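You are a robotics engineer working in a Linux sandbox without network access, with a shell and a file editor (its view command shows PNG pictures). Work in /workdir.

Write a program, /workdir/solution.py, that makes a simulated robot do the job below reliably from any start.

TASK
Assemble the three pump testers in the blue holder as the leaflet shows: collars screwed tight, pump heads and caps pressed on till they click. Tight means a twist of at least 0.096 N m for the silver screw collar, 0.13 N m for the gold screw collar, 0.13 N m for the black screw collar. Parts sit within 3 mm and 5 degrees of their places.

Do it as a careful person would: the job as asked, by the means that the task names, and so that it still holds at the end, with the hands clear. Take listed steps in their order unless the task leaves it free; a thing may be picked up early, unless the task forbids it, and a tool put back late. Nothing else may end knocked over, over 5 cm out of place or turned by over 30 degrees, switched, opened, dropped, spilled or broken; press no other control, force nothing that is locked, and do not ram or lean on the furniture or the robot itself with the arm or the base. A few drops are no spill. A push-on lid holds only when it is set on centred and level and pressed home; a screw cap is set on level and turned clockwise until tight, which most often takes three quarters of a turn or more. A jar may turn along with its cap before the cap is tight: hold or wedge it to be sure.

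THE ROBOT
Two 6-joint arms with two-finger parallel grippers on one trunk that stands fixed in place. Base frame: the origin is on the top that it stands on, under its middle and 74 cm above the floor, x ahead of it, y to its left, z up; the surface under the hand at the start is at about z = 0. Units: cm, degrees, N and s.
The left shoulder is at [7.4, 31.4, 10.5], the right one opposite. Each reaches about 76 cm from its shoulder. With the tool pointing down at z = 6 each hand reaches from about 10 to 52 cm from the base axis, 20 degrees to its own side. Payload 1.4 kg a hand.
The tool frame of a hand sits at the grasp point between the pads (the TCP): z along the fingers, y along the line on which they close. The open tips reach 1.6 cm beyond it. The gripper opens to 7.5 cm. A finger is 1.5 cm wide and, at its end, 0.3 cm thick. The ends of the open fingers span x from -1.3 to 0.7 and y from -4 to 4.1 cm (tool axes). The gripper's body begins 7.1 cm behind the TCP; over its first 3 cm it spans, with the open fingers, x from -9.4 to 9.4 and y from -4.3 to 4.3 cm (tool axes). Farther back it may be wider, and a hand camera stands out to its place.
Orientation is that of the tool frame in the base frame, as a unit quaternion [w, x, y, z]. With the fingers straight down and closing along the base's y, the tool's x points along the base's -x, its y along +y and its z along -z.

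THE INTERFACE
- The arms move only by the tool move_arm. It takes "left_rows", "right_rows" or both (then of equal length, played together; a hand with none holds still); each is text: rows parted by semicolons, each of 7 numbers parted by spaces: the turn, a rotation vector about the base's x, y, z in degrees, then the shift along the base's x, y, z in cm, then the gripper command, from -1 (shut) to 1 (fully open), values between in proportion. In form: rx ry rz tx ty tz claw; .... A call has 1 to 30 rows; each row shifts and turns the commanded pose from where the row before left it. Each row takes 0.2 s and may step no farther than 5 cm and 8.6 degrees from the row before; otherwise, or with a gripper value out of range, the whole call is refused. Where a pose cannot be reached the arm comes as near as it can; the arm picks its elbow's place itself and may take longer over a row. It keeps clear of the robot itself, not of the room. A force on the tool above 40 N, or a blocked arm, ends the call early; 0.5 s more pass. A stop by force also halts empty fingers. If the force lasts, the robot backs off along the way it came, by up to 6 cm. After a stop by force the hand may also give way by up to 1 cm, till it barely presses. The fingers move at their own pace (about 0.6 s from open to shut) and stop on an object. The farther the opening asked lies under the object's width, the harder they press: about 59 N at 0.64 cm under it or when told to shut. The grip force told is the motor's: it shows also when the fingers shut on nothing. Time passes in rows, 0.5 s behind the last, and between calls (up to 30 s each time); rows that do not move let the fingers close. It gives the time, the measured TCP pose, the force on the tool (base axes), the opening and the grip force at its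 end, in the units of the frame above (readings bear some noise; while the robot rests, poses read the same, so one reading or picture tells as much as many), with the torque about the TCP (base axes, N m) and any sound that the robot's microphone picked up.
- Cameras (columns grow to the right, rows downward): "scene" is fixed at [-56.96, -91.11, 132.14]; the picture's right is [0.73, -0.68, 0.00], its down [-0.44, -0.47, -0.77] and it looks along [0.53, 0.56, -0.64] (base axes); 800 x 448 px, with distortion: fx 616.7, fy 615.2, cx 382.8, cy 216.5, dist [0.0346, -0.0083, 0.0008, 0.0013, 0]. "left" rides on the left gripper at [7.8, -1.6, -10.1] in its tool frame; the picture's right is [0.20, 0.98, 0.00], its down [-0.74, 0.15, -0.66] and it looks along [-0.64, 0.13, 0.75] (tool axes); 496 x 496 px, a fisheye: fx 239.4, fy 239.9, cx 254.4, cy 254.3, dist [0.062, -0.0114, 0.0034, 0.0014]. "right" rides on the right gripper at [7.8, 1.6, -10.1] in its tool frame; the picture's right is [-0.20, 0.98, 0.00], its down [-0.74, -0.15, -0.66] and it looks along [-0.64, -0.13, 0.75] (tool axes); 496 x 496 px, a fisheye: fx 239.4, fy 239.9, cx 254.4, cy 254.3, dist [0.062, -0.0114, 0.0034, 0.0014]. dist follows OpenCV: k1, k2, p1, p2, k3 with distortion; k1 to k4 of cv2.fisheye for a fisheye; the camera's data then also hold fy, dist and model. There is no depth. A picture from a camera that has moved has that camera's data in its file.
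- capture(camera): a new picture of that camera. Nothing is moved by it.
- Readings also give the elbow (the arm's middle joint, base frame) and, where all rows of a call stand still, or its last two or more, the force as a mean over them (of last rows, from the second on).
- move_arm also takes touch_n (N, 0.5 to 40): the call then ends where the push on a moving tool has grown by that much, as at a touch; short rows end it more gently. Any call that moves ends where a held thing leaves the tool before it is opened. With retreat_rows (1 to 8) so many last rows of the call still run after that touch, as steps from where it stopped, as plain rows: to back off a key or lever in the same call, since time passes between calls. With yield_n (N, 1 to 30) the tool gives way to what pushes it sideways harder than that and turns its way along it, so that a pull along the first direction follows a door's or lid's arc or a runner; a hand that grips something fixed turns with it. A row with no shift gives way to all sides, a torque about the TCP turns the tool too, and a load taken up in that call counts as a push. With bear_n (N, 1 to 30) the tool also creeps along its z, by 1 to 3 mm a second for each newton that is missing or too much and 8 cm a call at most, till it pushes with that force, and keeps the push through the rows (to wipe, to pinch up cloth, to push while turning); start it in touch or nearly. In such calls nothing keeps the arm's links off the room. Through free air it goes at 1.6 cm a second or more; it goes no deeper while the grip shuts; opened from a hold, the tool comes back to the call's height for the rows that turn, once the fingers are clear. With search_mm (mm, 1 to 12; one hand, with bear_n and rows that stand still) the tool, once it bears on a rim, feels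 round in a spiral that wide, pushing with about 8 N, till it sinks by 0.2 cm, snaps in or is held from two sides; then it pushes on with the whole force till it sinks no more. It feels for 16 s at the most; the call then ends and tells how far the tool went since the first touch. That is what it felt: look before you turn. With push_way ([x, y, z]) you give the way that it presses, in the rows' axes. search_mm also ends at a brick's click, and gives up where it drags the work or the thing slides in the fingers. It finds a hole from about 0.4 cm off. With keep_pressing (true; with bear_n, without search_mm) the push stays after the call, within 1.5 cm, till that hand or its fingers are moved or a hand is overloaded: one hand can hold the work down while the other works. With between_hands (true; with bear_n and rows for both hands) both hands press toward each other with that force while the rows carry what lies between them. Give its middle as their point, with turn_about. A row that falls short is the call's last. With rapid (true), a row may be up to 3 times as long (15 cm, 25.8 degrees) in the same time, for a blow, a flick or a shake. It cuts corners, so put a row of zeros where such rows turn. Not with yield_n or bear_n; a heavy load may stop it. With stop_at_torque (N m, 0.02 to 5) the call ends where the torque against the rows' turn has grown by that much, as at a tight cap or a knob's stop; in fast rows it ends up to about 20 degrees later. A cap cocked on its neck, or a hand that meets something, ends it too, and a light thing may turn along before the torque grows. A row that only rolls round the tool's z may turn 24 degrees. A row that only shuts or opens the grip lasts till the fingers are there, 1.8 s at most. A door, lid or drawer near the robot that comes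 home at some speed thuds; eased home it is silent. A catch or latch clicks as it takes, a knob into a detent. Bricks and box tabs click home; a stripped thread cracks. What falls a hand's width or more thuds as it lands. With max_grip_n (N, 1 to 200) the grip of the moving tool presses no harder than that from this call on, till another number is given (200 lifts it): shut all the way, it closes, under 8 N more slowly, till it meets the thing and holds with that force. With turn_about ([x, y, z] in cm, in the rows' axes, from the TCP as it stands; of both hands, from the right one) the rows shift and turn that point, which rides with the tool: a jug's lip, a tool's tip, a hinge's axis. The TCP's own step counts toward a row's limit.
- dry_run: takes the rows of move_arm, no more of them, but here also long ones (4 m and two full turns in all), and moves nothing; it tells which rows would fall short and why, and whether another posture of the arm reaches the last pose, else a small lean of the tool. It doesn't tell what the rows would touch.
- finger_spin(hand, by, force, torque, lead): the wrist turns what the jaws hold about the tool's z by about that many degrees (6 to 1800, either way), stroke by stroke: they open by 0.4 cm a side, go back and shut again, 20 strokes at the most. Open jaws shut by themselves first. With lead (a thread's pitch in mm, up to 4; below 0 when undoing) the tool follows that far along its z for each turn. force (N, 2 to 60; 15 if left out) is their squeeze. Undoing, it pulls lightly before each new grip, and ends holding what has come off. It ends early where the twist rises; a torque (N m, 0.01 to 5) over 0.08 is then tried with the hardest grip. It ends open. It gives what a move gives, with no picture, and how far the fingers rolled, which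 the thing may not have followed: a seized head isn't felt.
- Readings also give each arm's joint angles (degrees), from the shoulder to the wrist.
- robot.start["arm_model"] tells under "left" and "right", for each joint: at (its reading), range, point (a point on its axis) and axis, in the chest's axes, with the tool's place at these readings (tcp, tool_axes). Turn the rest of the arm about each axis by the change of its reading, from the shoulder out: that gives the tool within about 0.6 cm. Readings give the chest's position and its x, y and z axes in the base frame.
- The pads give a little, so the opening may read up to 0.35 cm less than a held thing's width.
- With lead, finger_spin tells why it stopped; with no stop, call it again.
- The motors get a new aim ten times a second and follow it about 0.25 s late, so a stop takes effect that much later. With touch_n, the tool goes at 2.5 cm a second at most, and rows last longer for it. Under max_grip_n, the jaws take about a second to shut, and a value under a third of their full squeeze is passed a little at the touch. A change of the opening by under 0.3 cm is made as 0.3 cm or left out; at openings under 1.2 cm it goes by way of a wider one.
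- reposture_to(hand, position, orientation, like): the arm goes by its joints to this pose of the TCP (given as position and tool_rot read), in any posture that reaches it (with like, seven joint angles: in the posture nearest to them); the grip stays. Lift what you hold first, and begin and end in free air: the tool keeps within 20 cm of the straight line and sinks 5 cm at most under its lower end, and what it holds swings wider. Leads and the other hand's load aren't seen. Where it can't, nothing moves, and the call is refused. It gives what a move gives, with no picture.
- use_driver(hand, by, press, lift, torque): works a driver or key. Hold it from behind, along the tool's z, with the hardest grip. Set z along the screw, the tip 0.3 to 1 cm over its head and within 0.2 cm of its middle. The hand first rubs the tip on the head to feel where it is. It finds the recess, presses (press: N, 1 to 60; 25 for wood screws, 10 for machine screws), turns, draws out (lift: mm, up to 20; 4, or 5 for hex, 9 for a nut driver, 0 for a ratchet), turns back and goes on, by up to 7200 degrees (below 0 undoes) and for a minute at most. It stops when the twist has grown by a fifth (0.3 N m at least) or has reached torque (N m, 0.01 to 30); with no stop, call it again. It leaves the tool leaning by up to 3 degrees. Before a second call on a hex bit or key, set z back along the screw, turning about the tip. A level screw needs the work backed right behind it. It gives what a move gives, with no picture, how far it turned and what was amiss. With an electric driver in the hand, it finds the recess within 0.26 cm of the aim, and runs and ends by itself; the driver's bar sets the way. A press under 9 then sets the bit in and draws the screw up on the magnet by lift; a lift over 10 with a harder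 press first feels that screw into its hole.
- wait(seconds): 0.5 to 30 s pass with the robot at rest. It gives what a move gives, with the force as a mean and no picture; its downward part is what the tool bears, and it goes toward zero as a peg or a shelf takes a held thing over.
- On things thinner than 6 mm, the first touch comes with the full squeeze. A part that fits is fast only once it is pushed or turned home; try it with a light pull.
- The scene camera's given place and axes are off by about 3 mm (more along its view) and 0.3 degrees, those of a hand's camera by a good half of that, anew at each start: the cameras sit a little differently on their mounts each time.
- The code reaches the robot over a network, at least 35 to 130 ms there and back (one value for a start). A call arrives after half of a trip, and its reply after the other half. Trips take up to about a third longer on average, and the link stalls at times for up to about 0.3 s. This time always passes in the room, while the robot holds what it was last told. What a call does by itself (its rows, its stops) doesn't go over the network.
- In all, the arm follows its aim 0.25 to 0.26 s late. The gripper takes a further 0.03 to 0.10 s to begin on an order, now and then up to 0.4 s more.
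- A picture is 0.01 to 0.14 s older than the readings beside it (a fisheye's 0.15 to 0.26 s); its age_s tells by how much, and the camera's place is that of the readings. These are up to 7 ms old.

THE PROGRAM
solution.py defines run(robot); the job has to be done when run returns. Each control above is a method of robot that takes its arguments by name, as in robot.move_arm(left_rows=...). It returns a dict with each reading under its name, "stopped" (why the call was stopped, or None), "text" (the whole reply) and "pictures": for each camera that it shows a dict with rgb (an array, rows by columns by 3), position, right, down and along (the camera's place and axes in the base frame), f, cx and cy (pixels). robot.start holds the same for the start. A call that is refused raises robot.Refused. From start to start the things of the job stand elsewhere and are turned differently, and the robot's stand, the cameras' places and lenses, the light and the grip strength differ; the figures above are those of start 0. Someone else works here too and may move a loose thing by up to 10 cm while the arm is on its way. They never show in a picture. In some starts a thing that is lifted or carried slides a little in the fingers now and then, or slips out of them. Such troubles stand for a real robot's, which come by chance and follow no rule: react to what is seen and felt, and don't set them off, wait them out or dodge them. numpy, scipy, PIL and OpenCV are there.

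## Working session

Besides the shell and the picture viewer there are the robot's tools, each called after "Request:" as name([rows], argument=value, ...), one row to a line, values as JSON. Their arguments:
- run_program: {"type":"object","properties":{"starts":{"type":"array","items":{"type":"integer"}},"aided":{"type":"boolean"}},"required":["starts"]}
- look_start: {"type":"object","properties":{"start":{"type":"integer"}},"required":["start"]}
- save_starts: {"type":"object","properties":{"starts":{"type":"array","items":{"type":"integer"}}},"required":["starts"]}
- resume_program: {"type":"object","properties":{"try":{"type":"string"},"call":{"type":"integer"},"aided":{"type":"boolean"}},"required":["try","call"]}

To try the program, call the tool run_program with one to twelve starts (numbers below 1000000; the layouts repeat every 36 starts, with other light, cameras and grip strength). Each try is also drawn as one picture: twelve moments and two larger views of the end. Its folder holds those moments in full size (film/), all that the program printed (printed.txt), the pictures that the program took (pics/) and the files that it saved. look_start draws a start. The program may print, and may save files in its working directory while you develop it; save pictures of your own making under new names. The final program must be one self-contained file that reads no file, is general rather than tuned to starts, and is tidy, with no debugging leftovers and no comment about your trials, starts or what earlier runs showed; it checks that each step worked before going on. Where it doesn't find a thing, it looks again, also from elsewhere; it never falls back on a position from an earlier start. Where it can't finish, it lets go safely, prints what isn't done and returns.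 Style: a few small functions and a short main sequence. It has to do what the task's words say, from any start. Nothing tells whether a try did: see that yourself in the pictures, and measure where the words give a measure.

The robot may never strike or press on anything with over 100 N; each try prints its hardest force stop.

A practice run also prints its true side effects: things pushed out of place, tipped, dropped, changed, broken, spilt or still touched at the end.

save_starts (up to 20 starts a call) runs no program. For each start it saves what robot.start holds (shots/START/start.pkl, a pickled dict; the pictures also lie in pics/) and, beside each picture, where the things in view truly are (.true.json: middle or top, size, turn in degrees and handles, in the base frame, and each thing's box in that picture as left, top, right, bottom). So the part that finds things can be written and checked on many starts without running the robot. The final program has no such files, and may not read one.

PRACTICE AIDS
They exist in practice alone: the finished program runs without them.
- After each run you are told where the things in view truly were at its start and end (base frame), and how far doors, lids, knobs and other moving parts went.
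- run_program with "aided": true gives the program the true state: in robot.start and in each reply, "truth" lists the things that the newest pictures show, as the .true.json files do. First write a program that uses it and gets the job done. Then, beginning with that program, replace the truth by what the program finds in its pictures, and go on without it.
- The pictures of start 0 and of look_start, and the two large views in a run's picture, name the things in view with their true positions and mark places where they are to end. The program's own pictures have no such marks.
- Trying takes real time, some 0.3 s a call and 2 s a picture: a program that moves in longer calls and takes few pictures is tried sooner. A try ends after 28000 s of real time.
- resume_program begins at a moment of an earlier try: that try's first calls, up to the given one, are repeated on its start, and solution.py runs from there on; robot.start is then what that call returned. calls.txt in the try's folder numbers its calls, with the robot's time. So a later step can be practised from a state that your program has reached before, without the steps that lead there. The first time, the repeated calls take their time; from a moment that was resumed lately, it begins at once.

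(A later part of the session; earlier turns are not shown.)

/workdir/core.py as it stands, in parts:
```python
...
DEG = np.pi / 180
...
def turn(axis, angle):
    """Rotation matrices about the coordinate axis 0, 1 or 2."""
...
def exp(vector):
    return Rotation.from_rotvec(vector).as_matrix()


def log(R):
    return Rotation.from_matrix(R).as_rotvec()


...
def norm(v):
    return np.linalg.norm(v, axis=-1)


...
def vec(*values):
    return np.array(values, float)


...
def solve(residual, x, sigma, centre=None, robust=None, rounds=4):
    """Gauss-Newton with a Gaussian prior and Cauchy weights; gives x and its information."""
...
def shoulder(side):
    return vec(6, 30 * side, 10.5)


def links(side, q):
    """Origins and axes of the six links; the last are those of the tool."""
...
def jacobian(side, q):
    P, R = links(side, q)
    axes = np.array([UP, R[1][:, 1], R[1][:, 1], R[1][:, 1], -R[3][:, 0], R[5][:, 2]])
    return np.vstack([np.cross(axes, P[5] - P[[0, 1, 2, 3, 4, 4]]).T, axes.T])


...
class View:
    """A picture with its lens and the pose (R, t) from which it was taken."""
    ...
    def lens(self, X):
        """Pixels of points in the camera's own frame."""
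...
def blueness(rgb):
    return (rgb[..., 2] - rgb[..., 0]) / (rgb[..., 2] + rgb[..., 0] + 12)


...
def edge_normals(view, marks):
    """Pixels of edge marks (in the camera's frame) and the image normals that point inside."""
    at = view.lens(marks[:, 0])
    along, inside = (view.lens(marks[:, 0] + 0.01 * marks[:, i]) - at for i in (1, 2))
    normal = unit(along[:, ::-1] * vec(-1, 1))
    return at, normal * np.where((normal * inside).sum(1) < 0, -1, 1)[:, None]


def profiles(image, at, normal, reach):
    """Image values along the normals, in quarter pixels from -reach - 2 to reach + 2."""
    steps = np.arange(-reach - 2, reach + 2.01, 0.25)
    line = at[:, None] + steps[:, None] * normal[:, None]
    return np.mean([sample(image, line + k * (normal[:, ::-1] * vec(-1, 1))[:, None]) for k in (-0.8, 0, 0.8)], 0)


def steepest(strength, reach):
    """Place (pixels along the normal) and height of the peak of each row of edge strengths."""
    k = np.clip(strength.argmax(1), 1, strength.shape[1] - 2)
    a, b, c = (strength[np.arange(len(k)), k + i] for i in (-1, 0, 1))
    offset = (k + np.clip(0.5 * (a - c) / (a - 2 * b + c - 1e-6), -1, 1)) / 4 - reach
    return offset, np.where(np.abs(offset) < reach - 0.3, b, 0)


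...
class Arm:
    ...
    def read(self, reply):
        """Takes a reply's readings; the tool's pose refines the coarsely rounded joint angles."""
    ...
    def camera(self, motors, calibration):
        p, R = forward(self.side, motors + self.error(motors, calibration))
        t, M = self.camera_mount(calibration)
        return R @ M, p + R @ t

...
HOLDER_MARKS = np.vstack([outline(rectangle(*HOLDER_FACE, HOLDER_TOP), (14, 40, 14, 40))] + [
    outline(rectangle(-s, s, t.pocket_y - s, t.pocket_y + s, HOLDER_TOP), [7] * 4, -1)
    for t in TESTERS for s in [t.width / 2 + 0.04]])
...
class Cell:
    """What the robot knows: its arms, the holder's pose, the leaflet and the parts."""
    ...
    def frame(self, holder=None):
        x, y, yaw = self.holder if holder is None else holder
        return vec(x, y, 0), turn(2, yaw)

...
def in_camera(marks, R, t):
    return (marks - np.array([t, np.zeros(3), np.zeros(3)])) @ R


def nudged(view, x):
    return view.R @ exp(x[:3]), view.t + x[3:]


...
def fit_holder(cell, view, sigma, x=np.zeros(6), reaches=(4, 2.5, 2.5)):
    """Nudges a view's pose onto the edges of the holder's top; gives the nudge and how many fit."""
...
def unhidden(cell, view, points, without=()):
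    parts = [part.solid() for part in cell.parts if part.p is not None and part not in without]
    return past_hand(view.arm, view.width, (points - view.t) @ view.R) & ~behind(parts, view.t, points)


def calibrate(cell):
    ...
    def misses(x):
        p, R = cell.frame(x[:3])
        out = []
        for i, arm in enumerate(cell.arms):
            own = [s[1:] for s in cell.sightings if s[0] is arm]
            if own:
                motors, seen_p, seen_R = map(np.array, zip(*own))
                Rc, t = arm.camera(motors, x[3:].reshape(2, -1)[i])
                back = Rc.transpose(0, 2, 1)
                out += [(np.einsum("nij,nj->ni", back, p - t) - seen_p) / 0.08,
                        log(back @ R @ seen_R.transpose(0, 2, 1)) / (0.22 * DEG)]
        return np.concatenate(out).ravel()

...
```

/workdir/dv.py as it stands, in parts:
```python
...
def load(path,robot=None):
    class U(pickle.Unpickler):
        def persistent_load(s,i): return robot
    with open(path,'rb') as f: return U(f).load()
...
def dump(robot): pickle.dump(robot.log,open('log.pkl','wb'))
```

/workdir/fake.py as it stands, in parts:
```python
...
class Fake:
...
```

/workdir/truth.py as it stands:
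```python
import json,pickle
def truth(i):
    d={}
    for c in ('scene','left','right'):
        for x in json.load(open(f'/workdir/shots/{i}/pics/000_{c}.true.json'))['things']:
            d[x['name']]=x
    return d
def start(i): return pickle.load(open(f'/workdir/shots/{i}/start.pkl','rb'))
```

Request:
run_program(starts=[8,19,33], aided=true)

```text
start 8: the program ran to its end; ended at 161 s after 110 calls; force stops 0; side effects: none; picture: runs/006_start8/film.png
truly, at the start (base frame, cm): serum tester bottle middle [23.7, -30.2, 4.1], turned 106.0 degrees; short dip tube pump middle [38.0, 23.0, 8.5], turned -90.0 degrees; foundation tester bottle middle [24.4, -15.4, 4.6], turned 154.0 degrees; medium dip tube pump middle [38.0, 35.0, 8.0], turned -90.0 degrees; cleanser tester bottle middle [16.4, -46.8, 5.3], turned 94.0 degrees; long dip tube pump middle [38.0, 29.0, 7.3], turned -90.0 degrees; silver screw collar middle [19.0, -36.6, 0.9], turned 144.0 degrees; silver pump head middle [13.8, 33.4, 0.8], turned 65.0 degrees; silver rimmed cap middle [21.6, 14.8, 1.4], turned -132.0 degrees; gold screw collar middle [40.0, -10.9, 0.9], turned 102.0 degrees; gold pump head middle [13.1, 21.5, 0.8], turned 108.0 degrees; gold rimmed cap middle [14.9, 0.9, 1.6], turned -13.0 degrees; black screw collar middle [15.9, -11.7, 0.9], turned -18.0 degrees; black pump head middle [23.4, 32.3, 0.8], turned -111.0 degrees; black rimmed cap middle [31.9, -39.1, 1.8], turned 144.0 degrees; tester leaflet middle [54.1, -23.4, 13.3], turned -90.0 degrees
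truly, at the end (base frame, cm): serum tester bottle middle [23.7, -30.2, 4.1], turned 106.0 degrees; short dip tube pump middle [38.0, 23.0, 8.5], turned -90.0 degrees; foundation tester bottle middle [24.4, -15.4, 4.6], turned 154.0 degrees; medium dip tube pump middle [38.0, 35.0, 8.0], turned -90.0 degrees; cleanser tester bottle middle [16.4, -46.8, 5.3], turned 94.0 degrees; long dip tube pump middle [38.0, 29.0, 7.3], turned -90.0 degrees; silver screw collar middle [19.0, -36.6, 0.9], turned 144.0 degrees; silver pump head middle [13.8, 33.4, 0.8], turned 65.0 degrees; gold screw collar middle [40.0, -10.9, 0.9], turned 102.0 degrees; gold pump head middle [13.1, 21.5, 0.8], turned 108.0 degrees; black screw collar middle [15.9, -11.7, 0.9], turned -18.0 degrees; black pump head middle [23.4, 32.3, 0.8], turned -111.0 degrees; black rimmed cap middle [31.9, -39.1, 1.8], turned 144.0 degrees; tester leaflet middle [54.1, -23.4, 13.3], turned -90.0 degrees; carton leaflet middle [50.6, 21.0, 13.3], turned 90.0 degrees
holder [30.85  1.5   0.  ]
left 10 7 [30.779 -2.006 -0.   ] [ 0.39 -0.27 -0.9   1.45  0.51 -0.36  0.07  0.32  0.38 -0.46  0.14  0.18] [ 0.07 -0.14 -0.17] 55.8
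survey 18 91.6
right 25 14 [ 3.0485e+01 -2.2850e+00 -7.0000e-03] [-0.12  0.05 -0.29  3.27  2.1   0.47  0.03  0.14  0.31 -0.24 -0.08 -0.04] [-0.12 -0.09  0.  ] 123.5
survey 33 161.0
CHECKPOINT survey call 110 clock 161.0

start 19: the program ran to its end; ended at 147 s after 101 calls; force stops 0; side effects: none; picture: runs/006_start19/film.png
truly, at the start (base frame, cm): serum tester bottle middle [21.0, -18.0, 4.1], turned -156.0 degrees; short dip tube pump middle [38.0, 38.0, 8.5], turned -90.0 degrees; foundation tester bottle middle [33.9, -39.7, 4.6], turned 45.0 degrees; medium dip tube pump middle [38.0, 50.0, 8.0], turned -90.0 degrees; cleanser tester bottle middle [31.0, -15.8, 5.3], turned -156.0 degrees; long dip tube pump middle [38.0, 44.0, 7.3], turned -90.0 degrees; silver screw collar middle [10.7, -9.3, 0.9], turned -125.0 degrees; silver pump head middle [29.2, 32.5, 0.8], turned 1.0 degrees; silver rimmed cap middle [16.9, 9.5, 1.4], turned 87.0 degrees; gold screw collar middle [27.9, -22.4, 0.9], turned 170.0 degrees; gold pump head middle [22.6, 34.9, 0.8], turned 28.0 degrees; gold rimmed cap middle [15.0, 16.7, 1.6], turned -100.0 degrees; black screw collar middle [13.9, 0.2, 0.9], turned 141.0 degrees; black pump head middle [19.5, 24.1, 0.8], turned 162.0 degrees; black rimmed cap middle [34.2, -28.4, 1.8], turned 40.0 degrees; tester leaflet middle [53.4, -10.0, 13.3], turned -90.0 degrees
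truly, at the end (base frame, cm): serum tester bottle middle [21.0, -18.0, 4.1], turned -156.0 degrees; short dip tube pump middle [38.0, 38.0, 8.5], turned -90.0 degrees; foundation tester bottle middle [33.9, -39.7, 4.6], turned 45.0 degrees; medium dip tube pump middle [38.0, 50.0, 8.0], turned -90.0 degrees; cleanser tester bottle middle [31.0, -15.8, 5.3], turned -156.0 degrees; long dip tube pump middle [38.0, 44.0, 7.3], turned -90.0 degrees; silver pump head middle [29.2, 32.5, 0.8], turned 1.0 degrees; silver rimmed cap middle [16.9, 9.5, 1.4], turned 87.0 degrees; gold screw collar middle [27.9, -22.4, 0.9], turned 170.0 degrees; gold pump head middle [22.6, 34.9, 0.8], turned 28.0 degrees; gold rimmed cap middle [15.0, 16.7, 1.6], turned -100.0 degrees; black screw collar middle [13.9, 0.2, 0.9], turned 141.0 degrees; black pump head middle [19.5, 24.1, 0.8], turned 162.0 degrees; black rimmed cap middle [34.2, -28.4, 1.8], turned 40.0 degrees; tester leaflet middle [53.4, -10.0, 13.3], turned -90.0 degrees; carton leaflet middle [50.6, 36.0, 13.3], turned 90.0 degrees
holder [30.6  11.75  0.  ]
left 7 7 [30.479 13.052 -0.   ] [ 0.5  -0.77 -0.17  2.25  0.46 -0.56  0.08  0.19  0.21 -0.29  0.1   0.08] [ 0.09 -0.01 -0.21] 42.8
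survey 15 78.9
right 22 14 [3.0850e+01 1.3427e+01 2.0000e-02] [ 1.06 -0.39 -0.36 -0.88 -0.86 -2.65  0.06  0.14  0.23 -0.18  0.12 -0.03] [-0.15  0.25  0.06] 109.7
survey 30 146.6
CHECKPOINT survey call 101 clock 146.6

start 33: the program ran to its end; ended at 138 s after 101 calls; force stops 0; side effects: none; picture: runs/006_start33/film.png
truly, at the start (base frame, cm): serum tester bottle middle [12.2, -15.1, 4.1], turned 152.0 degrees; short dip tube pump middle [38.0, 23.0, 8.5], turned -90.0 degrees; foundation tester bottle middle [34.3, -25.4, 4.6], turned -71.0 degrees; medium dip tube pump middle [38.0, 35.0, 8.0], turned -90.0 degrees; cleanser tester bottle middle [27.9, -41.8, 5.3], turned 165.0 degrees; long dip tube pump middle [38.0, 29.0, 7.3], turned -90.0 degrees; silver screw collar middle [26.4, -25.8, 0.9], turned 166.0 degrees; silver pump head middle [34.7, 22.0, 0.8], turned 95.0 degrees; silver rimmed cap middle [20.5, 31.1, 1.4], turned 64.0 degrees; gold screw collar middle [20.8, -5.2, 0.9], turned 178.0 degrees; gold pump head middle [23.2, 17.1, 0.8], turned 122.0 degrees; gold rimmed cap middle [17.5, 22.9, 1.6], turned 148.0 degrees; black screw collar middle [18.4, -22.5, 0.9], turned 121.0 degrees; black pump head middle [17.1, 5.5, 0.8], turned 79.0 degrees; black rimmed cap middle [20.2, -43.6, 1.8], turned -100.0 degrees; tester leaflet middle [49.7, -26.5, 13.3], turned -87.0 degrees
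truly, at the end (base frame, cm): serum tester bottle middle [12.2, -15.1, 4.1], turned 152.0 degrees; short dip tube pump middle [38.0, 23.0, 8.5], turned -90.0 degrees; foundation tester bottle middle [34.3, -25.4, 4.6], turned -71.0 degrees; medium dip tube pump middle [38.0, 35.0, 8.0], turned -90.0 degrees; cleanser tester bottle middle [27.9, -41.8, 5.3], turned 165.0 degrees; long dip tube pump middle [38.0, 29.0, 7.3], turned -90.0 degrees; silver screw collar middle [26.4, -25.8, 0.9], turned 166.0 degrees; silver pump head middle [34.7, 22.0, 0.8], turned 95.0 degrees; silver rimmed cap middle [20.5, 31.1, 1.4], turned 64.0 degrees; gold screw collar middle [20.8, -5.2, 0.9], turned 178.0 degrees; gold pump head middle [23.2, 17.1, 0.8], turned 122.0 degrees; gold rimmed cap middle [17.5, 22.9, 1.6], turned 148.0 degrees; black screw collar middle [18.4, -22.5, 0.9], turned 121.0 degrees; black pump head middle [17.1, 5.5, 0.8], turned 79.0 degrees; black rimmed cap middle [20.2, -43.6, 1.8], turned -100.0 degrees; tester leaflet middle [49.7, -26.5, 13.3], turned -87.0 degrees
holder [28.1  -0.75  0.  ]
left 7 7 [32.382 -1.393 -0.   ] [ 0.37 -0.27 -0.56 -0.81 -1.84  1.02  0.06  0.18  0.25 -0.36  0.1   0.09] [ 0.3  -0.02 -0.27] 42.4
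survey 15 74.0
right 22 14 [ 3.2431e+01 -1.6710e+00  4.0000e-03] [ 0.92  0.03 -2.54 -1.94  1.45  0.17  0.08  0.35  0.35 -0.44 -0.14 -0.19] [ 0.15  0.18 -0.28] 103.1
survey 30 137.4
CHECKPOINT survey call 101 clock 137.4
```

```bash
cd /workdir; cat > u3.py <<'EOF'
import dv,core,sys
from core import *
from truth import truth
np.set_printoptions(linewidth=200,suppress=True,precision=2)
for i in (8,19,33):
    d=dv.load(f'runs/006_start{i}/ck_survey.pkl'); cell=d['cell']
    T=vec(*truth(i)['short dip tube pump']['centre'][:2],0)-vec(6.4,25,0)
    print(i,cell.holder,T)
    for arm,m,sp,sR in cell.sightings:
        p,R=cell.frame(); Rc,t=arm.camera(m,arm.calibration)
        print(arm.name,m/DEG,'d',round(norm(sp),1),(p-t)@Rc-sp,log(Rc.T@R@sR.T)/DEG)
EOF
python3 u3.py; cat cal1.py | head -70
```

```text
8 [30.48 -2.29 -0.01] [31.6 -2.   0. ]
left [-21.54   3.61  83.8   82.29 125.22  77.9 ] d 36.7 [-0.01 -0.05 -0.02] [0.68 0.35 0.19]
left [-60.76 -10.18 102.34  54.82  80.88 -17.09] d 32.2 [0.05 0.01 0.03] [-0.16  0.21  0.32]
left [ 18.89 -31.79 114.02  72.31 116.91  47.5 ] d 48.2 [-0.08  0.25  0.04] [-0.21  0.1  -0.12]
left [-73.49  13.88  80.29  68.31  54.59 -66.3 ] d 28.9 [ 0.09 -0.04 -0.04] [-0.2   0.07 -0.07]
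left [-40.09   4.52  87.93  65.01  90.     2.4 ] d 30.8 [ 0.04  0.11 -0.04] [-0.16  0.45  0.38]
left [-73.08 -56.47 122.11  55.48  75.99  -8.  ] d 42.8 [-0.01 -0.04 -0.  ] [-0.16 -0.29  0.45]
left [-74.71 -29.31 125.48  42.1   57.71 -31.6 ] d 32.3 [-0.16 -0.13 -0.02] [-0.05 -0.68  0.15]
right [ 70.86  -1.84 100.3   55.56 128.61  56.61] d 26.7 [ 0.01 -0.05 -0.04] [-0.26  0.03 -0.19]
right [ 30.81   5.31  83.87  74.57  66.39 -58.4 ] d 32.0 [-0.01  0.05  0.02] [0.42 0.04 0.1 ]
right [ 39.89 -29.61 125.99  34.4   90.11   1.9 ] d 27.9 [0.03 0.01 0.11] [-0.16  0.06  0.03]
right [ 54.89  18.64  71.21  77.49 104.6   64.1 ] d 27.4 [-0.08  0.07  0.05] [-0.46 -0.24  0.1 ]
right [  4.   -34.11 122.11  72.82  36.71 -70.9 ] d 36.3 [ 0.02 -0.06  0.04] [ 0.16 -0.03 -0.04]
right [100.48 -48.39 122.6   72.49 137.92  51.  ] d 39.9 [-0.1  -0.   -0.45] [ 0.36 -0.02 -0.01]
right [ 38.72 -11.31 102.61  73.22  95.39  31.1 ] d 32.8 [ 0.12  0.02 -0.03] [-0.45  0.07 -0.01]
19 [30.85 13.43  0.02] [31.6 13.   0. ]
left [-26.38 -20.42 112.29  55.31  87.59  -4.5 ] d 27.2 [0.01 0.1  0.04] [-0.1   0.12 -0.08]
left [-93.   -22.   112.28  77.88  39.59 -76.1 ] d 34.6 [ 0.13 -0.04 -0.01] [-0.21 -0.05  0.4 ]
left [ 27.82 -31.28 118.31  77.89 142.78  74.9 ] d 34.2 [-0.01 -0.02 -0.02] [-0.1  -0.01  0.01]
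left [-57.56  12.53  74.3   77.57  75.18 -49.1 ] d 32.9 [0.07 0.05 0.03] [-0.38  0.26 -0.01]
left [-57.51 -13.96 105.81  62.57  60.91 -48.01] d 28.8 [-0.18 -0.07 -0.11] [-0.07 -0.18  0.04]
left [ -9.79 -15.79 108.68  74.78 125.1   74.7 ] d 29.2 [ 0.06  0.   -0.01] [0.38 0.12 0.15]
left [  2.32 -38.73 124.29  54.02 112.78  26.6 ] d 31.2 [-0.15 -0.    0.02] [ 0.   -0.19 -0.19]
right [ 58.11  -3.58 102.7   34.89  89.    -0.9 ] d 30.6 [-0.16  0.04  0.01] [ 0.05 -0.22 -0.11]
right [ 78.7   31.31  52.39  72.08 122.9   53.  ] d 31.5 [-0.19 -0.06  0.08] [-0.06 -0.16 -0.01]
right [ 48.4   27.79  53.79  77.1   72.7  -36.7 ] d 32.0 [0.06 0.09 0.01] [ 0.15 -0.16 -0.01]
right [ 23.34  -7.79  99.54  73.82  34.39 -69.7 ] d 40.5 [ 0.07  0.04 -0.01] [ 0.31 -0.17 -0.01]
right [ 92.02 -39.39 103.08  81.28 140.29  47.7 ] d 51.0 [ 0.03 -0.04 -0.07] [-0.27  0.02 -0.06]
right [ 75.76  -9.93 112.27  34.39 130.42  35.5 ] d 31.2 [ 0.12 -0.1  -0.03] [-0.15  0.6   0.1 ]
right [57.89 13.88 77.42 58.93 98.7  16.  ] d 30.3 [0.06 0.03 0.03] [-0.37 -0.03 -0.11]
33 [32.43 -1.67  0.  ] [31.6 -2.   0. ]
left [-72.59  14.54  77.31  70.59  55.2  -66.8 ] d 30.2 [-0.08 -0.1  -0.07] [-0.19  0.08  0.01]
left [-18.35  -4.69 105.97  60.27 137.98  70.41] d 31.7 [-0.03  0.27 -0.08] [ 0.3   0.08 -0.38]
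left [-55.42 -34.88 124.1   49.89  81.61 -12.  ] d 35.8 [-0.09  0.03 -0.05] [0.02 0.06 0.02]
left [-115.1   -33.18  119.01   74.09   31.1   -67.2 ] d 42.1 [ 0.06 -0.28  0.09] [-0.64 -1.13  0.37]
left [-52.21   1.5   92.51  64.91  94.81   7.4 ] d 31.1 [0.03 0.09 0.  ] [-0.24  0.21  0.26]
left [-36.71 -24.76 121.1   46.97 111.5   22.7 ] d 32.9 [0.   0.04 0.11] [-0.11 -0.1   0.12]
left [-79.19 -11.61 107.59  57.9   64.59 -44.5 ] d 35.4 [ 0.09 -0.11 -0.05] [-0.24  0.25  0.09]
right [ 52.9   -7.83 102.8   52.32  96.4   11.7 ] d 29.0 [-0.01  0.01 -0.02] [-0.13 -0.07 -0.09]
right [ 15.25   6.82  91.82  80.01  43.18 -86.5 ] d 30.7 [-0.01  0.12 -0.07] [ 0.3  -0.21  0.19]
right [ 67.98  21.3   62.9   84.   119.51  65.4 ] d 32.5 [ 0.   -0.02 -0.03] [-0.88 -0.24 -0.06]
right [  4.53 -38.99 127.11  47.2   55.98 -27.9 ] d 36.2 [0.09 0.06 0.07] [-0.3  -0.03 -0.06]
right [ 39.58 -45.69 142.01  26.5   91.11   1.2 ] d 29.0 [ 0.03 -0.09 -0.03] [-0.09  0.4  -0.23]
right [104.91 -29.4  114.63  71.42 137.88  57.2 ] d 41.8 [ 0.   -0.14 -0.03] [-0.6   0.47 -1.22]
right [ 45.3    2.53  81.03  82.1   76.4  -37.3 ] d 34.1 [-0.06  0.04  0.02] [ 0.21 -0.27  0.06]
from hold import *
D=np.array([-4.87,3.66,-13.005,13.02,3.3,3.08,3.577,4.282,0,0.3])
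V=pickle.load(open('poses.pkl','rb'));o=np.array([31.4,-2,0])
def grav(h,q):
    P,R=links(h,q);J=jac(h,q);A=J[3:].T;O=[*P[:5],P[4]]
    ms=[(1,1.5,(P[1]+P[2])/2),(2,1.0,(P[2]+P[3])/2),(3,.45,P[3]+R[3]@[5,0,-6]),(4,.35,P[4]),(5,.55,P[4]+R[5]@[0.5,0,7])]
    return np.array([sum(np.cross(x-O[j],[0,0,-9.8*m])@A[j] for k,m,x in ms if k>=j) for j in range(6)])/100
def pred(e,x):
    h=e['h'];q=e['q']+x[:6]+x[6:12]*e['g']+x[12:18]*e['s']+x[24:30]*e['q0']
    p,R=fk(h,q);return rv(x[33:36])@R@mountR(h)@rv(x[18:21]),p+R@(CAM[h][0]+x[21:24])+x[30:33]
for run in ('004_start8','004_start17'):
  pics=[e for e in pickle.load(open(f'runs/{run}/log.pkl','rb')) if e['kind']=='pic'][:48]
  for e,p in zip([e for e in V if e['run']==run],pics): e['c']=p['c']
  for h in SIDE:
    E=[e for e in V if e['run']==run and e['h']==h]
    for e in E: e['q']=joints(e['r'],h);e['g']=grav(h,e['q']);e['s']=np.sign(e['qc']-e['q']);e['q0']=e['q']-np.radians([0,0,100,60,90,0])
    def fit(sig,loss='linear'):
        def res(x):
            x=x*sig;return np.array([np.r_[np.degrees(lg(e['R']@pred(e,x)[0].T))/0.15,(e['t']-pred(e,x)[1])/0.08] for e in E])
        r=least_squares(lambda x:np.r_[res(x).ravel(),x],np.zeros(36),loss=loss,f_scale=3)
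        return r.x*sig,res(r.x)*np.repeat([.15,.08],3)
    base=np.zeros(36);base[:6]=.06;base[18:21]=.003;base[21:24]=.17;base[30:33]=.5
    x,_=fit(base,'cauchy')
    for e in E:
        R,t=pred(e,x);e['R'],e['t'],_,_,ok,r=refine(e['c'],o,D,R,t,(8,5,3,2.5,2.5))
        if ok.sum()<150: print('bad',ok.sum())
    for name,add in (('off',{}),('off+grav',{6:.01}),('off+grav+play',{6:.01,12:.01}),('+scale',{6:.01,24:.02}),('all',{6:.01,12:.01,24:.02})):
        sig=base.copy()
        for k,v in add.items(): sig[k:k+6]=v
        x,r=fit(sig,'soft_l1');print(run,h,name,'rms',np.sqrt((r**2).mean(0)).round(2))
    print(np.degrees(x[:18]).reshape(3,6).round(2),x[24:30],np.degrees(x[18:21]),x[21:24],x[30:33])
for e in V: e['c']=dict(e['c'],rgb=None)
pickle.dump(V,open('poses2.pkl','wb'))
```

```bash
cd /workdir; cat > u5.py <<'EOF'
import dv,core,sys,pickle
from core import *
from truth import truth,start
from fake import Fake
np.set_printoptions(linewidth=200,suppress=True,precision=2)
def edges(cell,view,x):
    p, R = cell.frame()
    marks = HOLDER_MARKS @ R.T + np.array([p, np.zeros(3), np.zeros(3)])
    u=unhidden(cell, view, marks[:, 0]); marks=marks[u]; reach=2.5
    at, normal = edge_normals(view, in_camera(marks, *nudged(view, x)))
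    colours = profiles(view.rgb, at, normal, reach)
    top = np.median(colours[:, -8:], 1)
    change = norm(colours - top[:, None])
    offset, strength = steepest((change[:, :-6] - change[:, 6:])[:, 5:-5], reach)
    good = (strength > 4) & (blueness(top) > 0.08)&(np.abs(offset)<0.8)
    return np.flatnonzero(u)[good],(at + offset[:, None] * normal)[good],normal[good],offset[good]
out={}
for run,i in (('006',8),('006',19),('006',33),('005',0),('005',6)):
    cell=dv.load(f'runs/{run}_start{i}/ck_survey.pkl')['cell']; L=[]
    for v in cell.views:
        v.R,v.t=v.arm.camera(v.motors,v.arm.calibration)
        x,n=fit_holder(cell,v,np.repeat([3*DEG,1.2],3),reaches=(8,5,3,2.5,2.5))
        if n>110:
            idx,found,normal,off=edges(cell,v,x); w=View.__new__(View); w.__dict__=dict(v.__dict__,rgb=None,arm=None); w.R,w.t=nudged(v,x)
            L.append(dict(side=v.arm.side,q=v.motors,idx=idx,found=found,normal=normal,view=w,mount=v.arm.mount,off=off))
    out[run,i]=(L,cell.holder); print(run,i,len(L),[round(e['off'].std(),2) for e in L])
for i in (8,17):
    r=Fake(i); cell=Cell(r); cell.holder=vec(31.4,-2,0); L=[]
    V=[e for e in pickle.load(open('poses2.pkl','rb')) if e['run']==f'004_start{i}']
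    pics=[e for e in pickle.load(open(f'runs/004_start{i}/log.pkl','rb')) if e['kind']=='pic'][:48]
    for e,p in zip(V,pics):
        arm=cell.arms[e['h']=='right']; arm.read(p['r']); v=View(p['c']); v.arm,v.motors,v.width=arm,arm.motors,7.5; v.R,v.t=e['R'],e['t']
        x,n=fit_holder(cell,v,np.repeat([3*DEG,1.2],3),reaches=(5,3,2.5,2.5))
        if n>110:
            idx,found,normal,off=edges(cell,v,x); w=View.__new__(View); w.__dict__=dict(v.__dict__,rgb=None,arm=None); w.R,w.t=nudged(v,x)
            L.append(dict(side=v.arm.side,q=v.motors,idx=idx,found=found,normal=normal,view=w,mount=v.arm.mount,off=off))
    out['004',i]=(L,cell.holder); print(i,len(L),[round(e['off'].std(),2) for e in L])
pickle.dump(out,open('edges.pkl','wb'))
# mean offset per mark
S=np.zeros(len(HOLDER_MARKS));N=S.copy()
for L,_ in out.values():
    for e in L: S[e['idx']]+=e['off'];N[e['idx']]+=1
print(S/N)
EOF
python3 u5.py 2>&1 | sed 's/np.float64//g'
```

```text
006 8 20 [(0.16), (0.12), (0.13), (0.17), (0.11), (0.14), (0.13), (0.12), (0.12), (0.17), (0.13), (0.13), (0.15), (0.18), (0.16), (0.18), (0.16), (0.21), (0.13), (0.16)]
006 19 19 [(0.17), (0.16), (0.12), (0.13), (0.14), (0.19), (0.13), (0.15), (0.11), (0.15), (0.22), (0.2), (0.25), (0.21), (0.14), (0.2), (0.23), (0.19), (0.23)]
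006 33 17 [(0.2), (0.22), (0.21), (0.18), (0.21), (0.23), (0.26), (0.23), (0.17), (0.23), (0.25), (0.21), (0.23), (0.28), (0.22), (0.23), (0.21)]
005 0 17 [(0.22), (0.2), (0.23), (0.21), (0.2), (0.17), (0.21), (0.24), (0.16), (0.18), (0.17), (0.21), (0.18), (0.21), (0.16), (0.16), (0.17)]
005 6 17 [(0.21), (0.15), (0.16), (0.15), (0.16), (0.15), (0.17), (0.16), (0.26), (0.25), (0.28), (0.28), (0.29), (0.29), (0.25), (0.28), (0.28)]
8 48 [(0.13), (0.13), (0.13), (0.2), (0.22), (0.11), (0.1), (0.15), (0.13), (0.11), (0.13), (0.14), (0.13), (0.13), (0.12), (0.16), (0.16), (0.19), (0.16), (0.21), (0.15), (0.15), (0.12), (0.12), (0.22), (0.24), (0.18), (0.15), (0.12), (0.12), (0.14), (0.14), (0.12), (0.23), (0.2), (0.15), (0.14), (0.16), (0.16), (0.19), (0.25), (0.22), (0.17), (0.15), (0.11), (0.12), (0.11), (0.12)]
17 45 [(0.16), (0.29), (0.17), (0.23), (0.19), (0.2), (0.13), (0.17), (0.16), (0.16), (0.14), (0.17), (0.18), (0.14), (0.18), (0.18), (0.19), (0.2), (0.19), (0.21), (0.16), (0.13), (0.23), (0.21), (0.2), (0.18), (0.14), (0.16), (0.17), (0.15), (0.17), (0.27), (0.19), (0.16), (0.18), (0.17), (0.14), (0.21), (0.33), (0.14), (0.15), (0.16), (0.16), (0.15), (0.16)]
[ 0.07  0.06  0.04  0.05  0.06  0.05  0.04  0.03  0.05  0.05  0.04  0.04 -0.   -0.03  0.05  0.02  0.04  0.02  0.04  0.03 -0.    0.01  0.02  0.    0.   -0.   -0.02  0.03 -0.   -0.02 -0.02 -0.03 -0.01
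  0.01  0.    0.02  0.01  0.02  0.01  0.02  0.02  0.02  0.03  0.02  0.02  0.02  0.02  0.03  0.03  0.01  0.03  0.06  0.06  0.06  0.06  0.03  0.    0.   -0.01 -0.02 -0.01 -0.01 -0.03 -0.04 -0.05 -0.03
 -0.03 -0.02  0.02 -0.02 -0.02 -0.01  0.01 -0.04 -0.02 -0.03 -0.03 -0.01 -0.02 -0.    0.   -0.03  0.02  0.02  0.    0.    0.03  0.03  0.03  0.02  0.03  0.02  0.02 -0.02  0.01  0.02  0.    0.01 -0.
 -0.04 -0.02 -0.02 -0.    0.02 -0.02 -0.01 -0.03 -0.02 -0.04 -0.03 -0.01 -0.02 -0.03 -0.01  0.03  0.03  0.02  0.02  0.02  0.01  0.02 -0.02 -0.02 -0.01 -0.01 -0.01  0.01  0.02  0.04  0.07  0.01 -0.
 -0.   -0.02 -0.02 -0.02  0.    0.01  0.01  0.    0.01  0.02  0.01 -0.01  0.01  0.02  0.03  0.03  0.03  0.02 -0.06 -0.04 -0.03 -0.03 -0.01 -0.02 -0.02  0.02 -0.   -0.01 -0.03 -0.03 -0.04 -0.03  0.05
  0.05  0.06  0.06  0.04  0.04  0.04 -0.01  0.03  0.04  0.03  0.05  0.06  0.08 -0.05 -0.04 -0.04 -0.03 -0.01 -0.    0.02  0.05  0.02  0.01  0.03 -0.   -0.    0.03]
```

```bash
cd /workdir; cat > u6.py <<'EOF'
import pickle
from core import *
np.set_printoptions(linewidth=200,suppress=True,precision=2)
out=pickle.load(open('edges.pkl','rb'))
TRUE={8:(31.6,-2),19:(31.6,13),33:(31.6,-2),0:(31.6,18),6:(26.6,13),17:(31.6,-2)}
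def prep(L,holder):
    p,R=vec(*holder[:2],0),turn(2,holder[2])
    for e in L:
        P=HOLDER_MARKS[e['idx'],0]@R.T+p; v=e['view']
        def res(x):
            Rc,t=nudged(v,x); return ((v.lens((P-t)@Rc)-e['found'])*e['normal']).sum(1)/0.5
        x,H=solve(res,np.zeros(6),np.repeat([.1,5],3),robust=1)
        Rc,t=nudged(v,x); e['sp']=(t-p)@R; e['sR']=R.T@Rc   # camera in holder frame
        C=np.linalg.inv(H)+np.diag(np.repeat([0.08*DEG,0.04],3)**2)
        e['W']=np.linalg.cholesky(np.linalg.inv(C)).T
def grav6(side,q):
    P,R=links(side,q);A=jacobian(side,q)[3:].T;O=[*P[:5],P[4]]
    ms=[(1,1.5,(P[1]+P[2])/2),(2,1.0,(P[2]+P[3])/2),(3,.45,P[3]+R[3]@[5,0,-6]),(4,.35,P[4]),(5,.55,P[4]+R[5]@[0.5,0,7])]
    return np.array([sum(np.cross(x-O[j],[0,0,-9.8*m])@A[j] for k,m,x in ms if k>=j) for j in range(6)])/100
# params per arm: 0-5 zero, 6-11 sag, 12-14 cam rot, 15-17 cam shift, 18-20 base shift, 21-23 base rot, 24-29 scale, 30-35 link offsets, 36-38 tool sag
def pred(side,q,g,mount,x):
    qq=q+x[:6]+x[6:12]*g+x[24:30]*(q-vec(0,0,100,60,90,0)*DEG)
    P,Rs=links(side,qq); p,R=P[5],Rs[5]
    p=p+Rs[1]@vec(x[30],0,x[31])+Rs[2]@vec(x[32],0,x[33])+Rs[3]@vec(x[34],0,x[35])
    B=exp(x[21:24]); p=(p-shoulder(side))@B.T+shoulder(side)+x[18:21]; R=B@R
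    gt=R[:,2,:]
    return R@mount[1]@exp(x[12:15]),p+R@(mount[0]+x[15:18])
base=np.zeros(39)+1e-9;base[:6]=.045;base[7:10]=.004;base[12:15]=.0035;base[15:18]=.16
def fit(L,holder,sig,free):
    G={}
    for s in (1,-1):
        E=[e for e in L if e['side']==s]
        G[s]=[np.array([e[k] for e in E]) for k in('q','g','sp','sR','W')]+[E[0]['mount']]
    def res(x,raw=False):
        p,R=vec(*x[:2],x[3]),turn(2,x[2]);o=[]
        for k,s in enumerate((1,-1)):
            q,g,sp,sR,W,m=G[s]; Rc,t=pred(s,q,g,m,x[4:].reshape(2,-1)[k])
            r=np.c_[log((R@sR).transpose(0,2,1)@Rc),t-(sp@R.T+p)]
            o.append(r if raw else np.einsum('nij,nj->ni',W,r))
        return np.vstack(o) if raw else np.vstack(o).ravel()
    S=np.r_[free,free,.01,1e-6,sig,sig]; x0=np.r_[holder,0,0,np.zeros(2*len(sig))]
    x,H=solve(res,x0,S,rounds=3); x,H=solve(res,x,S,x0,3,4)
    return x,res(x),res(x,True),np.sqrt(np.diag(np.linalg.inv(H))),(((x-x0)/S)**2).sum(),np.linalg.slogdet(H*np.outer(S,S))[1]
for key,(L,holder) in out.items():
    prep(L,holder)
    for e in L: e['g']=grav6(e['side'],e['q'])
    for name,add,free in (('base',{},2),('fixed',{},1e-4),('fix+shift',{(18,21):.5},1e-4),('fix+shift+rot',{(18,21):.5,(21,24):.01},1e-4),('fix+sag',{(6,12):.01},1e-4),('fix+scale',{(24,30):.01},1e-4),('fix+links',{(30,36):.3},1e-4),('fix+cam',{(12,15):.01,(15,18):.4},1e-4)):
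        sig=base.copy()
        for (a,b),v in add.items(): sig[a:b]=v
        x,r,raw,sd,pr,ld=fit(L,TRUE[key[1]],sig,free)
        cost=(9*np.log1p((r/3)**2)).sum()
        X=x[4:].reshape(2,-1)
        print(key,name.ljust(14),'evid %.0f'%(cost+pr+ld),'chi %.2f'%r.std(),'h',x[:2]-TRUE[key[1]],sd[:2],*[X[:,a:b].ravel()*(1/DEG if a in(6,12,21) else 100 if a==24 else 1) for (a,b) in add])
EOF
python3 u6.py
```

```text
('006', 8) base           evid 424 chi 1.71 h [-0.88 -0.42] [0.05 0.07]
('006', 8) fixed          evid 577 chi 2.64 h [-0. -0.] [0. 0.]
('006', 8) fix+shift      evid 410 chi 1.63 h [-0. -0.] [0. 0.] [ 0.53 -0.06 -0.27  1.12  0.45 -0.33]
('006', 8) fix+shift+rot  evid 308 chi 0.98 h [-0. -0.] [0. 0.] [ 0.78  0.05 -0.44  1.32  0.31 -0.35] [ 0.3  -0.96  0.02 -0.32 -0.4   0.01]
('006', 8) fix+sag        evid 577 chi 2.64 h [-0. -0.] [0. 0.] [ 0.   -0.    0.54  0.39  0.43  0.01  0.   -0.14  0.49 -0.67  0.28  0.01]
('006', 8) fix+scale      evid 552 chi 2.35 h [-0. -0.] [0. 0.] [-0.5  -0.02  0.82  0.18 -0.76 -0.25 -1.64 -0.59  0.21 -0.11 -0.64 -0.48]
('006', 8) fix+links      evid 538 chi 2.44 h [-0. -0.] [0. 0.] [ 0.03  0.17  0.36  0.15 -0.2   0.19 -0.03  0.21  0.73  0.22  0.13  0.2 ]
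('006', 8) fix+cam        evid 580 chi 2.66 h [-0. -0.] [0. 0.] [-0.18  0.18  0.15 -0.09  0.24  0.32] [-0.2   0.03 -0.02 -0.45 -0.32  0.14]
('006', 19) base           evid 349 chi 1.35 h [-0.71  0.55] [0.05 0.07]
('006', 19) fixed          evid 492 chi 2.30 h [-0.  0.] [0. 0.]
('006', 19) fix+shift      evid 336 chi 1.29 h [-0.  0.] [0. 0.] [ 0.97 -0.32 -0.03 -0.01  0.12 -0.03]
('006', 19) fix+shift+rot  evid 274 chi 0.86 h [-0.  0.] [0. 0.] [ 1.06 -0.22 -0.21  0.09  0.06 -0.22] [ 0.11 -0.63  0.04 -0.24 -0.64 -0.  ]
('006', 19) fix+sag        evid 500 chi 2.28 h [-0.  0.] [0. 0.] [ 0.   -0.1   0.11  0.14  0.4   0.    0.    0.07  0.18  0.19  0.47  0.  ]
('006', 19) fix+scale      evid 479 chi 2.05 h [-0.  0.] [0. 0.] [-1.18 -0.37 -0.    0.27  0.03 -0.73 -0.22 -0.28 -0.05 -0.52 -0.43 -0.12]
('006', 19) fix+links      evid 493 chi 2.23 h [-0.  0.] [0. 0.] [-0.05  0.01  0.36  0.12  0.18  0.17 -0.   -0.03  0.06  0.   -0.07 -0.02]
('006', 19) fix+cam        evid 500 chi 2.31 h [-0.  0.] [0. 0.] [-0.14  0.25  0.16 -0.08  0.25 -0.01] [-0.37  0.09  0.17 -0.26  0.08  0.03]
('006', 33) base           evid 429 chi 1.94 h [0.97 0.34] [0.06 0.08]
('006', 33) fixed          evid 573 chi 2.54 h [0. 0.] [0. 0.]
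('006', 33) fix+shift      evid 411 chi 1.79 h [0. 0.] [0. 0.] [-0.68 -0.5   0.72 -1.31  0.2   0.25]
('006', 33) fix+shift+rot  evid 265 chi 0.77 h [0. 0.] [0. 0.] [-0.48 -0.27  0.22 -1.02  0.02  0.31] [ 0.11 -1.39  0.   -0.07 -1.23  0.02]
('006', 33) fix+sag        evid 576 chi 2.50 h [0. 0.] [0. 0.] [ 0.    0.01  0.38 -0.15  0.85  0.    0.    0.12  0.01  0.39  0.43 -0.  ]
('006', 33) fix+scale      evid 558 chi 2.39 h [0. 0.] [0. 0.] [ 0.38 -0.67 -0.    0.37 -0.25 -0.26  1.04  0.67 -0.45 -1.57  0.13 -0.17]
('006', 33) fix+links      evid 562 chi 2.35 h [0. 0.] [0. 0.] [-0.   -0.15  0.27  0.08  0.16  0.13  0.04 -0.08 -0.42 -0.14 -0.17  0.25]
('006', 33) fix+cam        evid 529 chi 2.53 h [0. 0.] [0. 0.] [-0.68  0.58  0.67 -0.56 -0.37 -0.39] [ 0.36 -0.37 -0.22  0.19  0.23 -0.85]
('005', 0) base           evid 332 chi 1.39 h [-0.25  0.17] [0.05 0.08]
('005', 0) fixed          evid 339 chi 1.56 h [-0.  0.] [0. 0.]
('005', 0) fix+shift      evid 326 chi 1.37 h [-0. -0.] [0. 0.] [ 0.35  0.1   0.09 -0.19 -0.07  0.42]
('005', 0) fix+shift+rot  evid 243 chi 0.75 h [-0. -0.] [0. 0.] [0.43 0.15 0.03 0.02 0.   0.01] [ 0.09 -0.68  0.02 -0.2  -1.06 -0.  ]
('005', 0) fix+sag        evid 340 chi 1.49 h [-0.  0.] [0. 0.] [ 0.   -0.03 -0.07  0.01 -0.52  0.01  0.    0.04  0.03  0.54  1.11  0.  ]
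('005', 0) fix+scale      evid 323 chi 1.27 h [-0.  0.] [0. 0.] [-0.47 -0.72  0.25  0.65  0.64 -0.51  0.27 -0.22 -0.05 -0.94 -0.84  0.25]
('005', 0) fix+links      evid 349 chi 1.52 h [-0.  0.] [0. 0.] [-0.    0.12  0.2   0.08 -0.11  0.   -0.01  0.05  0.07 -0.01  0.05 -0.08]
('005', 0) fix+cam        evid 347 chi 1.53 h [-0.  0.] [0. 0.] [-0.46  0.24  0.03  0.02  0.31  0.12] [ 0.29 -0.04  0.05 -0.14 -0.03 -0.28]
('005', 6) base           evid 408 chi 1.82 h [0.11 0.06] [0.05 0.06]
('005', 6) fixed          evid 396 chi 1.80 h [0. 0.] [0. 0.]
('005', 6) fix+shift      evid 393 chi 1.69 h [0. 0.] [0. 0.] [-0.28 -0.37 -0.26  0.28  0.04 -0.22]
('005', 6) fix+shift+rot  evid 257 chi 0.79 h [-0.  0.] [0. 0.] [-0.16 -0.23 -0.29  0.62  0.14 -0.4 ] [-0.02 -0.72 -0.04  0.13 -1.65 -0.03]
('005', 6) fix+sag        evid 397 chi 1.79 h [0. 0.] [0. 0.] [ 0.    0.07  0.02 -0.39 -0.25 -0.01  0.   -0.02 -0.    1.02  0.13  0.01]
('005', 6) fix+scale      evid 406 chi 1.71 h [0. 0.] [0. 0.] [-0.23  0.84  0.89  0.48  0.48 -0.4  -0.21 -0.76  0.38 -0.87 -0.31 -0.21]
('005', 6) fix+links      evid 405 chi 1.78 h [0. 0.] [0. 0.] [-0.02  0.16 -0.1  -0.07  0.07  0.05  0.08  0.2   0.03  0.11 -0.12 -0.06]
('005', 6) fix+cam        evid 401 chi 1.80 h [0. 0.] [0. 0.] [-0.49  0.2   0.28 -0.35  0.   -0.2 ] [ 0.34 -0.   -0.04 -0.07  0.02 -0.16]
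('004', 8) base           evid 585 chi 1.27 h [-0.79 -0.53] [0.04 0.06]
('004', 8) fixed          evid 876 chi 1.86 h [-0. -0.] [0. 0.]
('004', 8) fix+shift      evid 559 chi 1.21 h [-0. -0.] [0. 0.] [ 0.5  -0.01 -0.16  1.23  0.48 -0.22]
('004', 8) fix+shift+rot  evid 425 chi 0.87 h [-0. -0.] [0. 0.] [ 0.79  0.13 -0.35  1.51  0.29 -0.46] [ 0.31 -0.68  0.01 -0.23 -0.75  0.01]
('004', 8) fix+sag        evid 866 chi 1.83 h [-0. -0.] [0. 0.] [ 0.   -0.01  0.11  0.53 -0.19  0.09  0.   -0.14  0.28  0.35 -1.09  0.13]
('004', 8) fix+scale      evid 867 chi 1.79 h [-0. -0.] [0. 0.] [-0.06 -0.89 -0.46  0.27  0.15 -0.07 -0.65 -0.84  0.02  0.31  0.33 -0.1 ]
('004', 8) fix+links      evid 836 chi 1.78 h [-0. -0.] [0. 0.] [ 0.03 -0.15  0.2   0.11 -0.12  0.26  0.02 -0.06  0.46  0.2   0.18  0.61]
('004', 8) fix+cam        evid 867 chi 1.85 h [-0. -0.] [0. 0.] [-0.16  0.11  0.15 -0.09 -0.09  0.01] [-0.01 -0.06  0.19 -0.06 -0.19  0.88]
('004', 17) base           evid 584 chi 1.49 h [0.3 0.6] [0.04 0.06]
('004', 17) fixed          evid 681 chi 1.59 h [0. 0.] [0. 0.]
('004', 17) fix+shift      evid 586 chi 1.48 h [0. 0.] [0. 0.] [ 0.09 -0.39 -0.1  -0.58 -0.25 -0.01]
('004', 17) fix+shift+rot  evid 536 chi 1.38 h [0. 0.] [0. 0.] [ 0.29 -0.27 -0.28 -0.45 -0.35 -0.08] [ 0.22 -0.67 -0.01 -0.06 -0.29 -0.01]
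('004', 17) fix+sag        evid 679 chi 1.59 h [0. 0.] [0. 0.] [ 0.    0.    0.16  0.43 -0.46  0.11  0.    0.13 -0.19  0.34  0.78  0.09]
('004', 17) fix+scale      evid 695 chi 1.57 h [0. 0.] [0. 0.] [-0.16 -0.62 -0.44 -0.4   0.15 -0.1   0.28  0.38 -0.34 -0.55 -0.31 -0.02]
('004', 17) fix+links      evid 684 chi 1.56 h [0. 0.] [0. 0.] [ 0.04 -0.08  0.06  0.07 -0.11  0.33 -0.03 -0.19 -0.27 -0.1   0.13 -0.1 ]
('004', 17) fix+cam        evid 662 chi 1.59 h [0. 0.] [0. 0.] [-0.19  0.29  0.41  0.    0.14  0.05] [-0.04 -0.16  0.37  0.3   0.24 -0.85]
```

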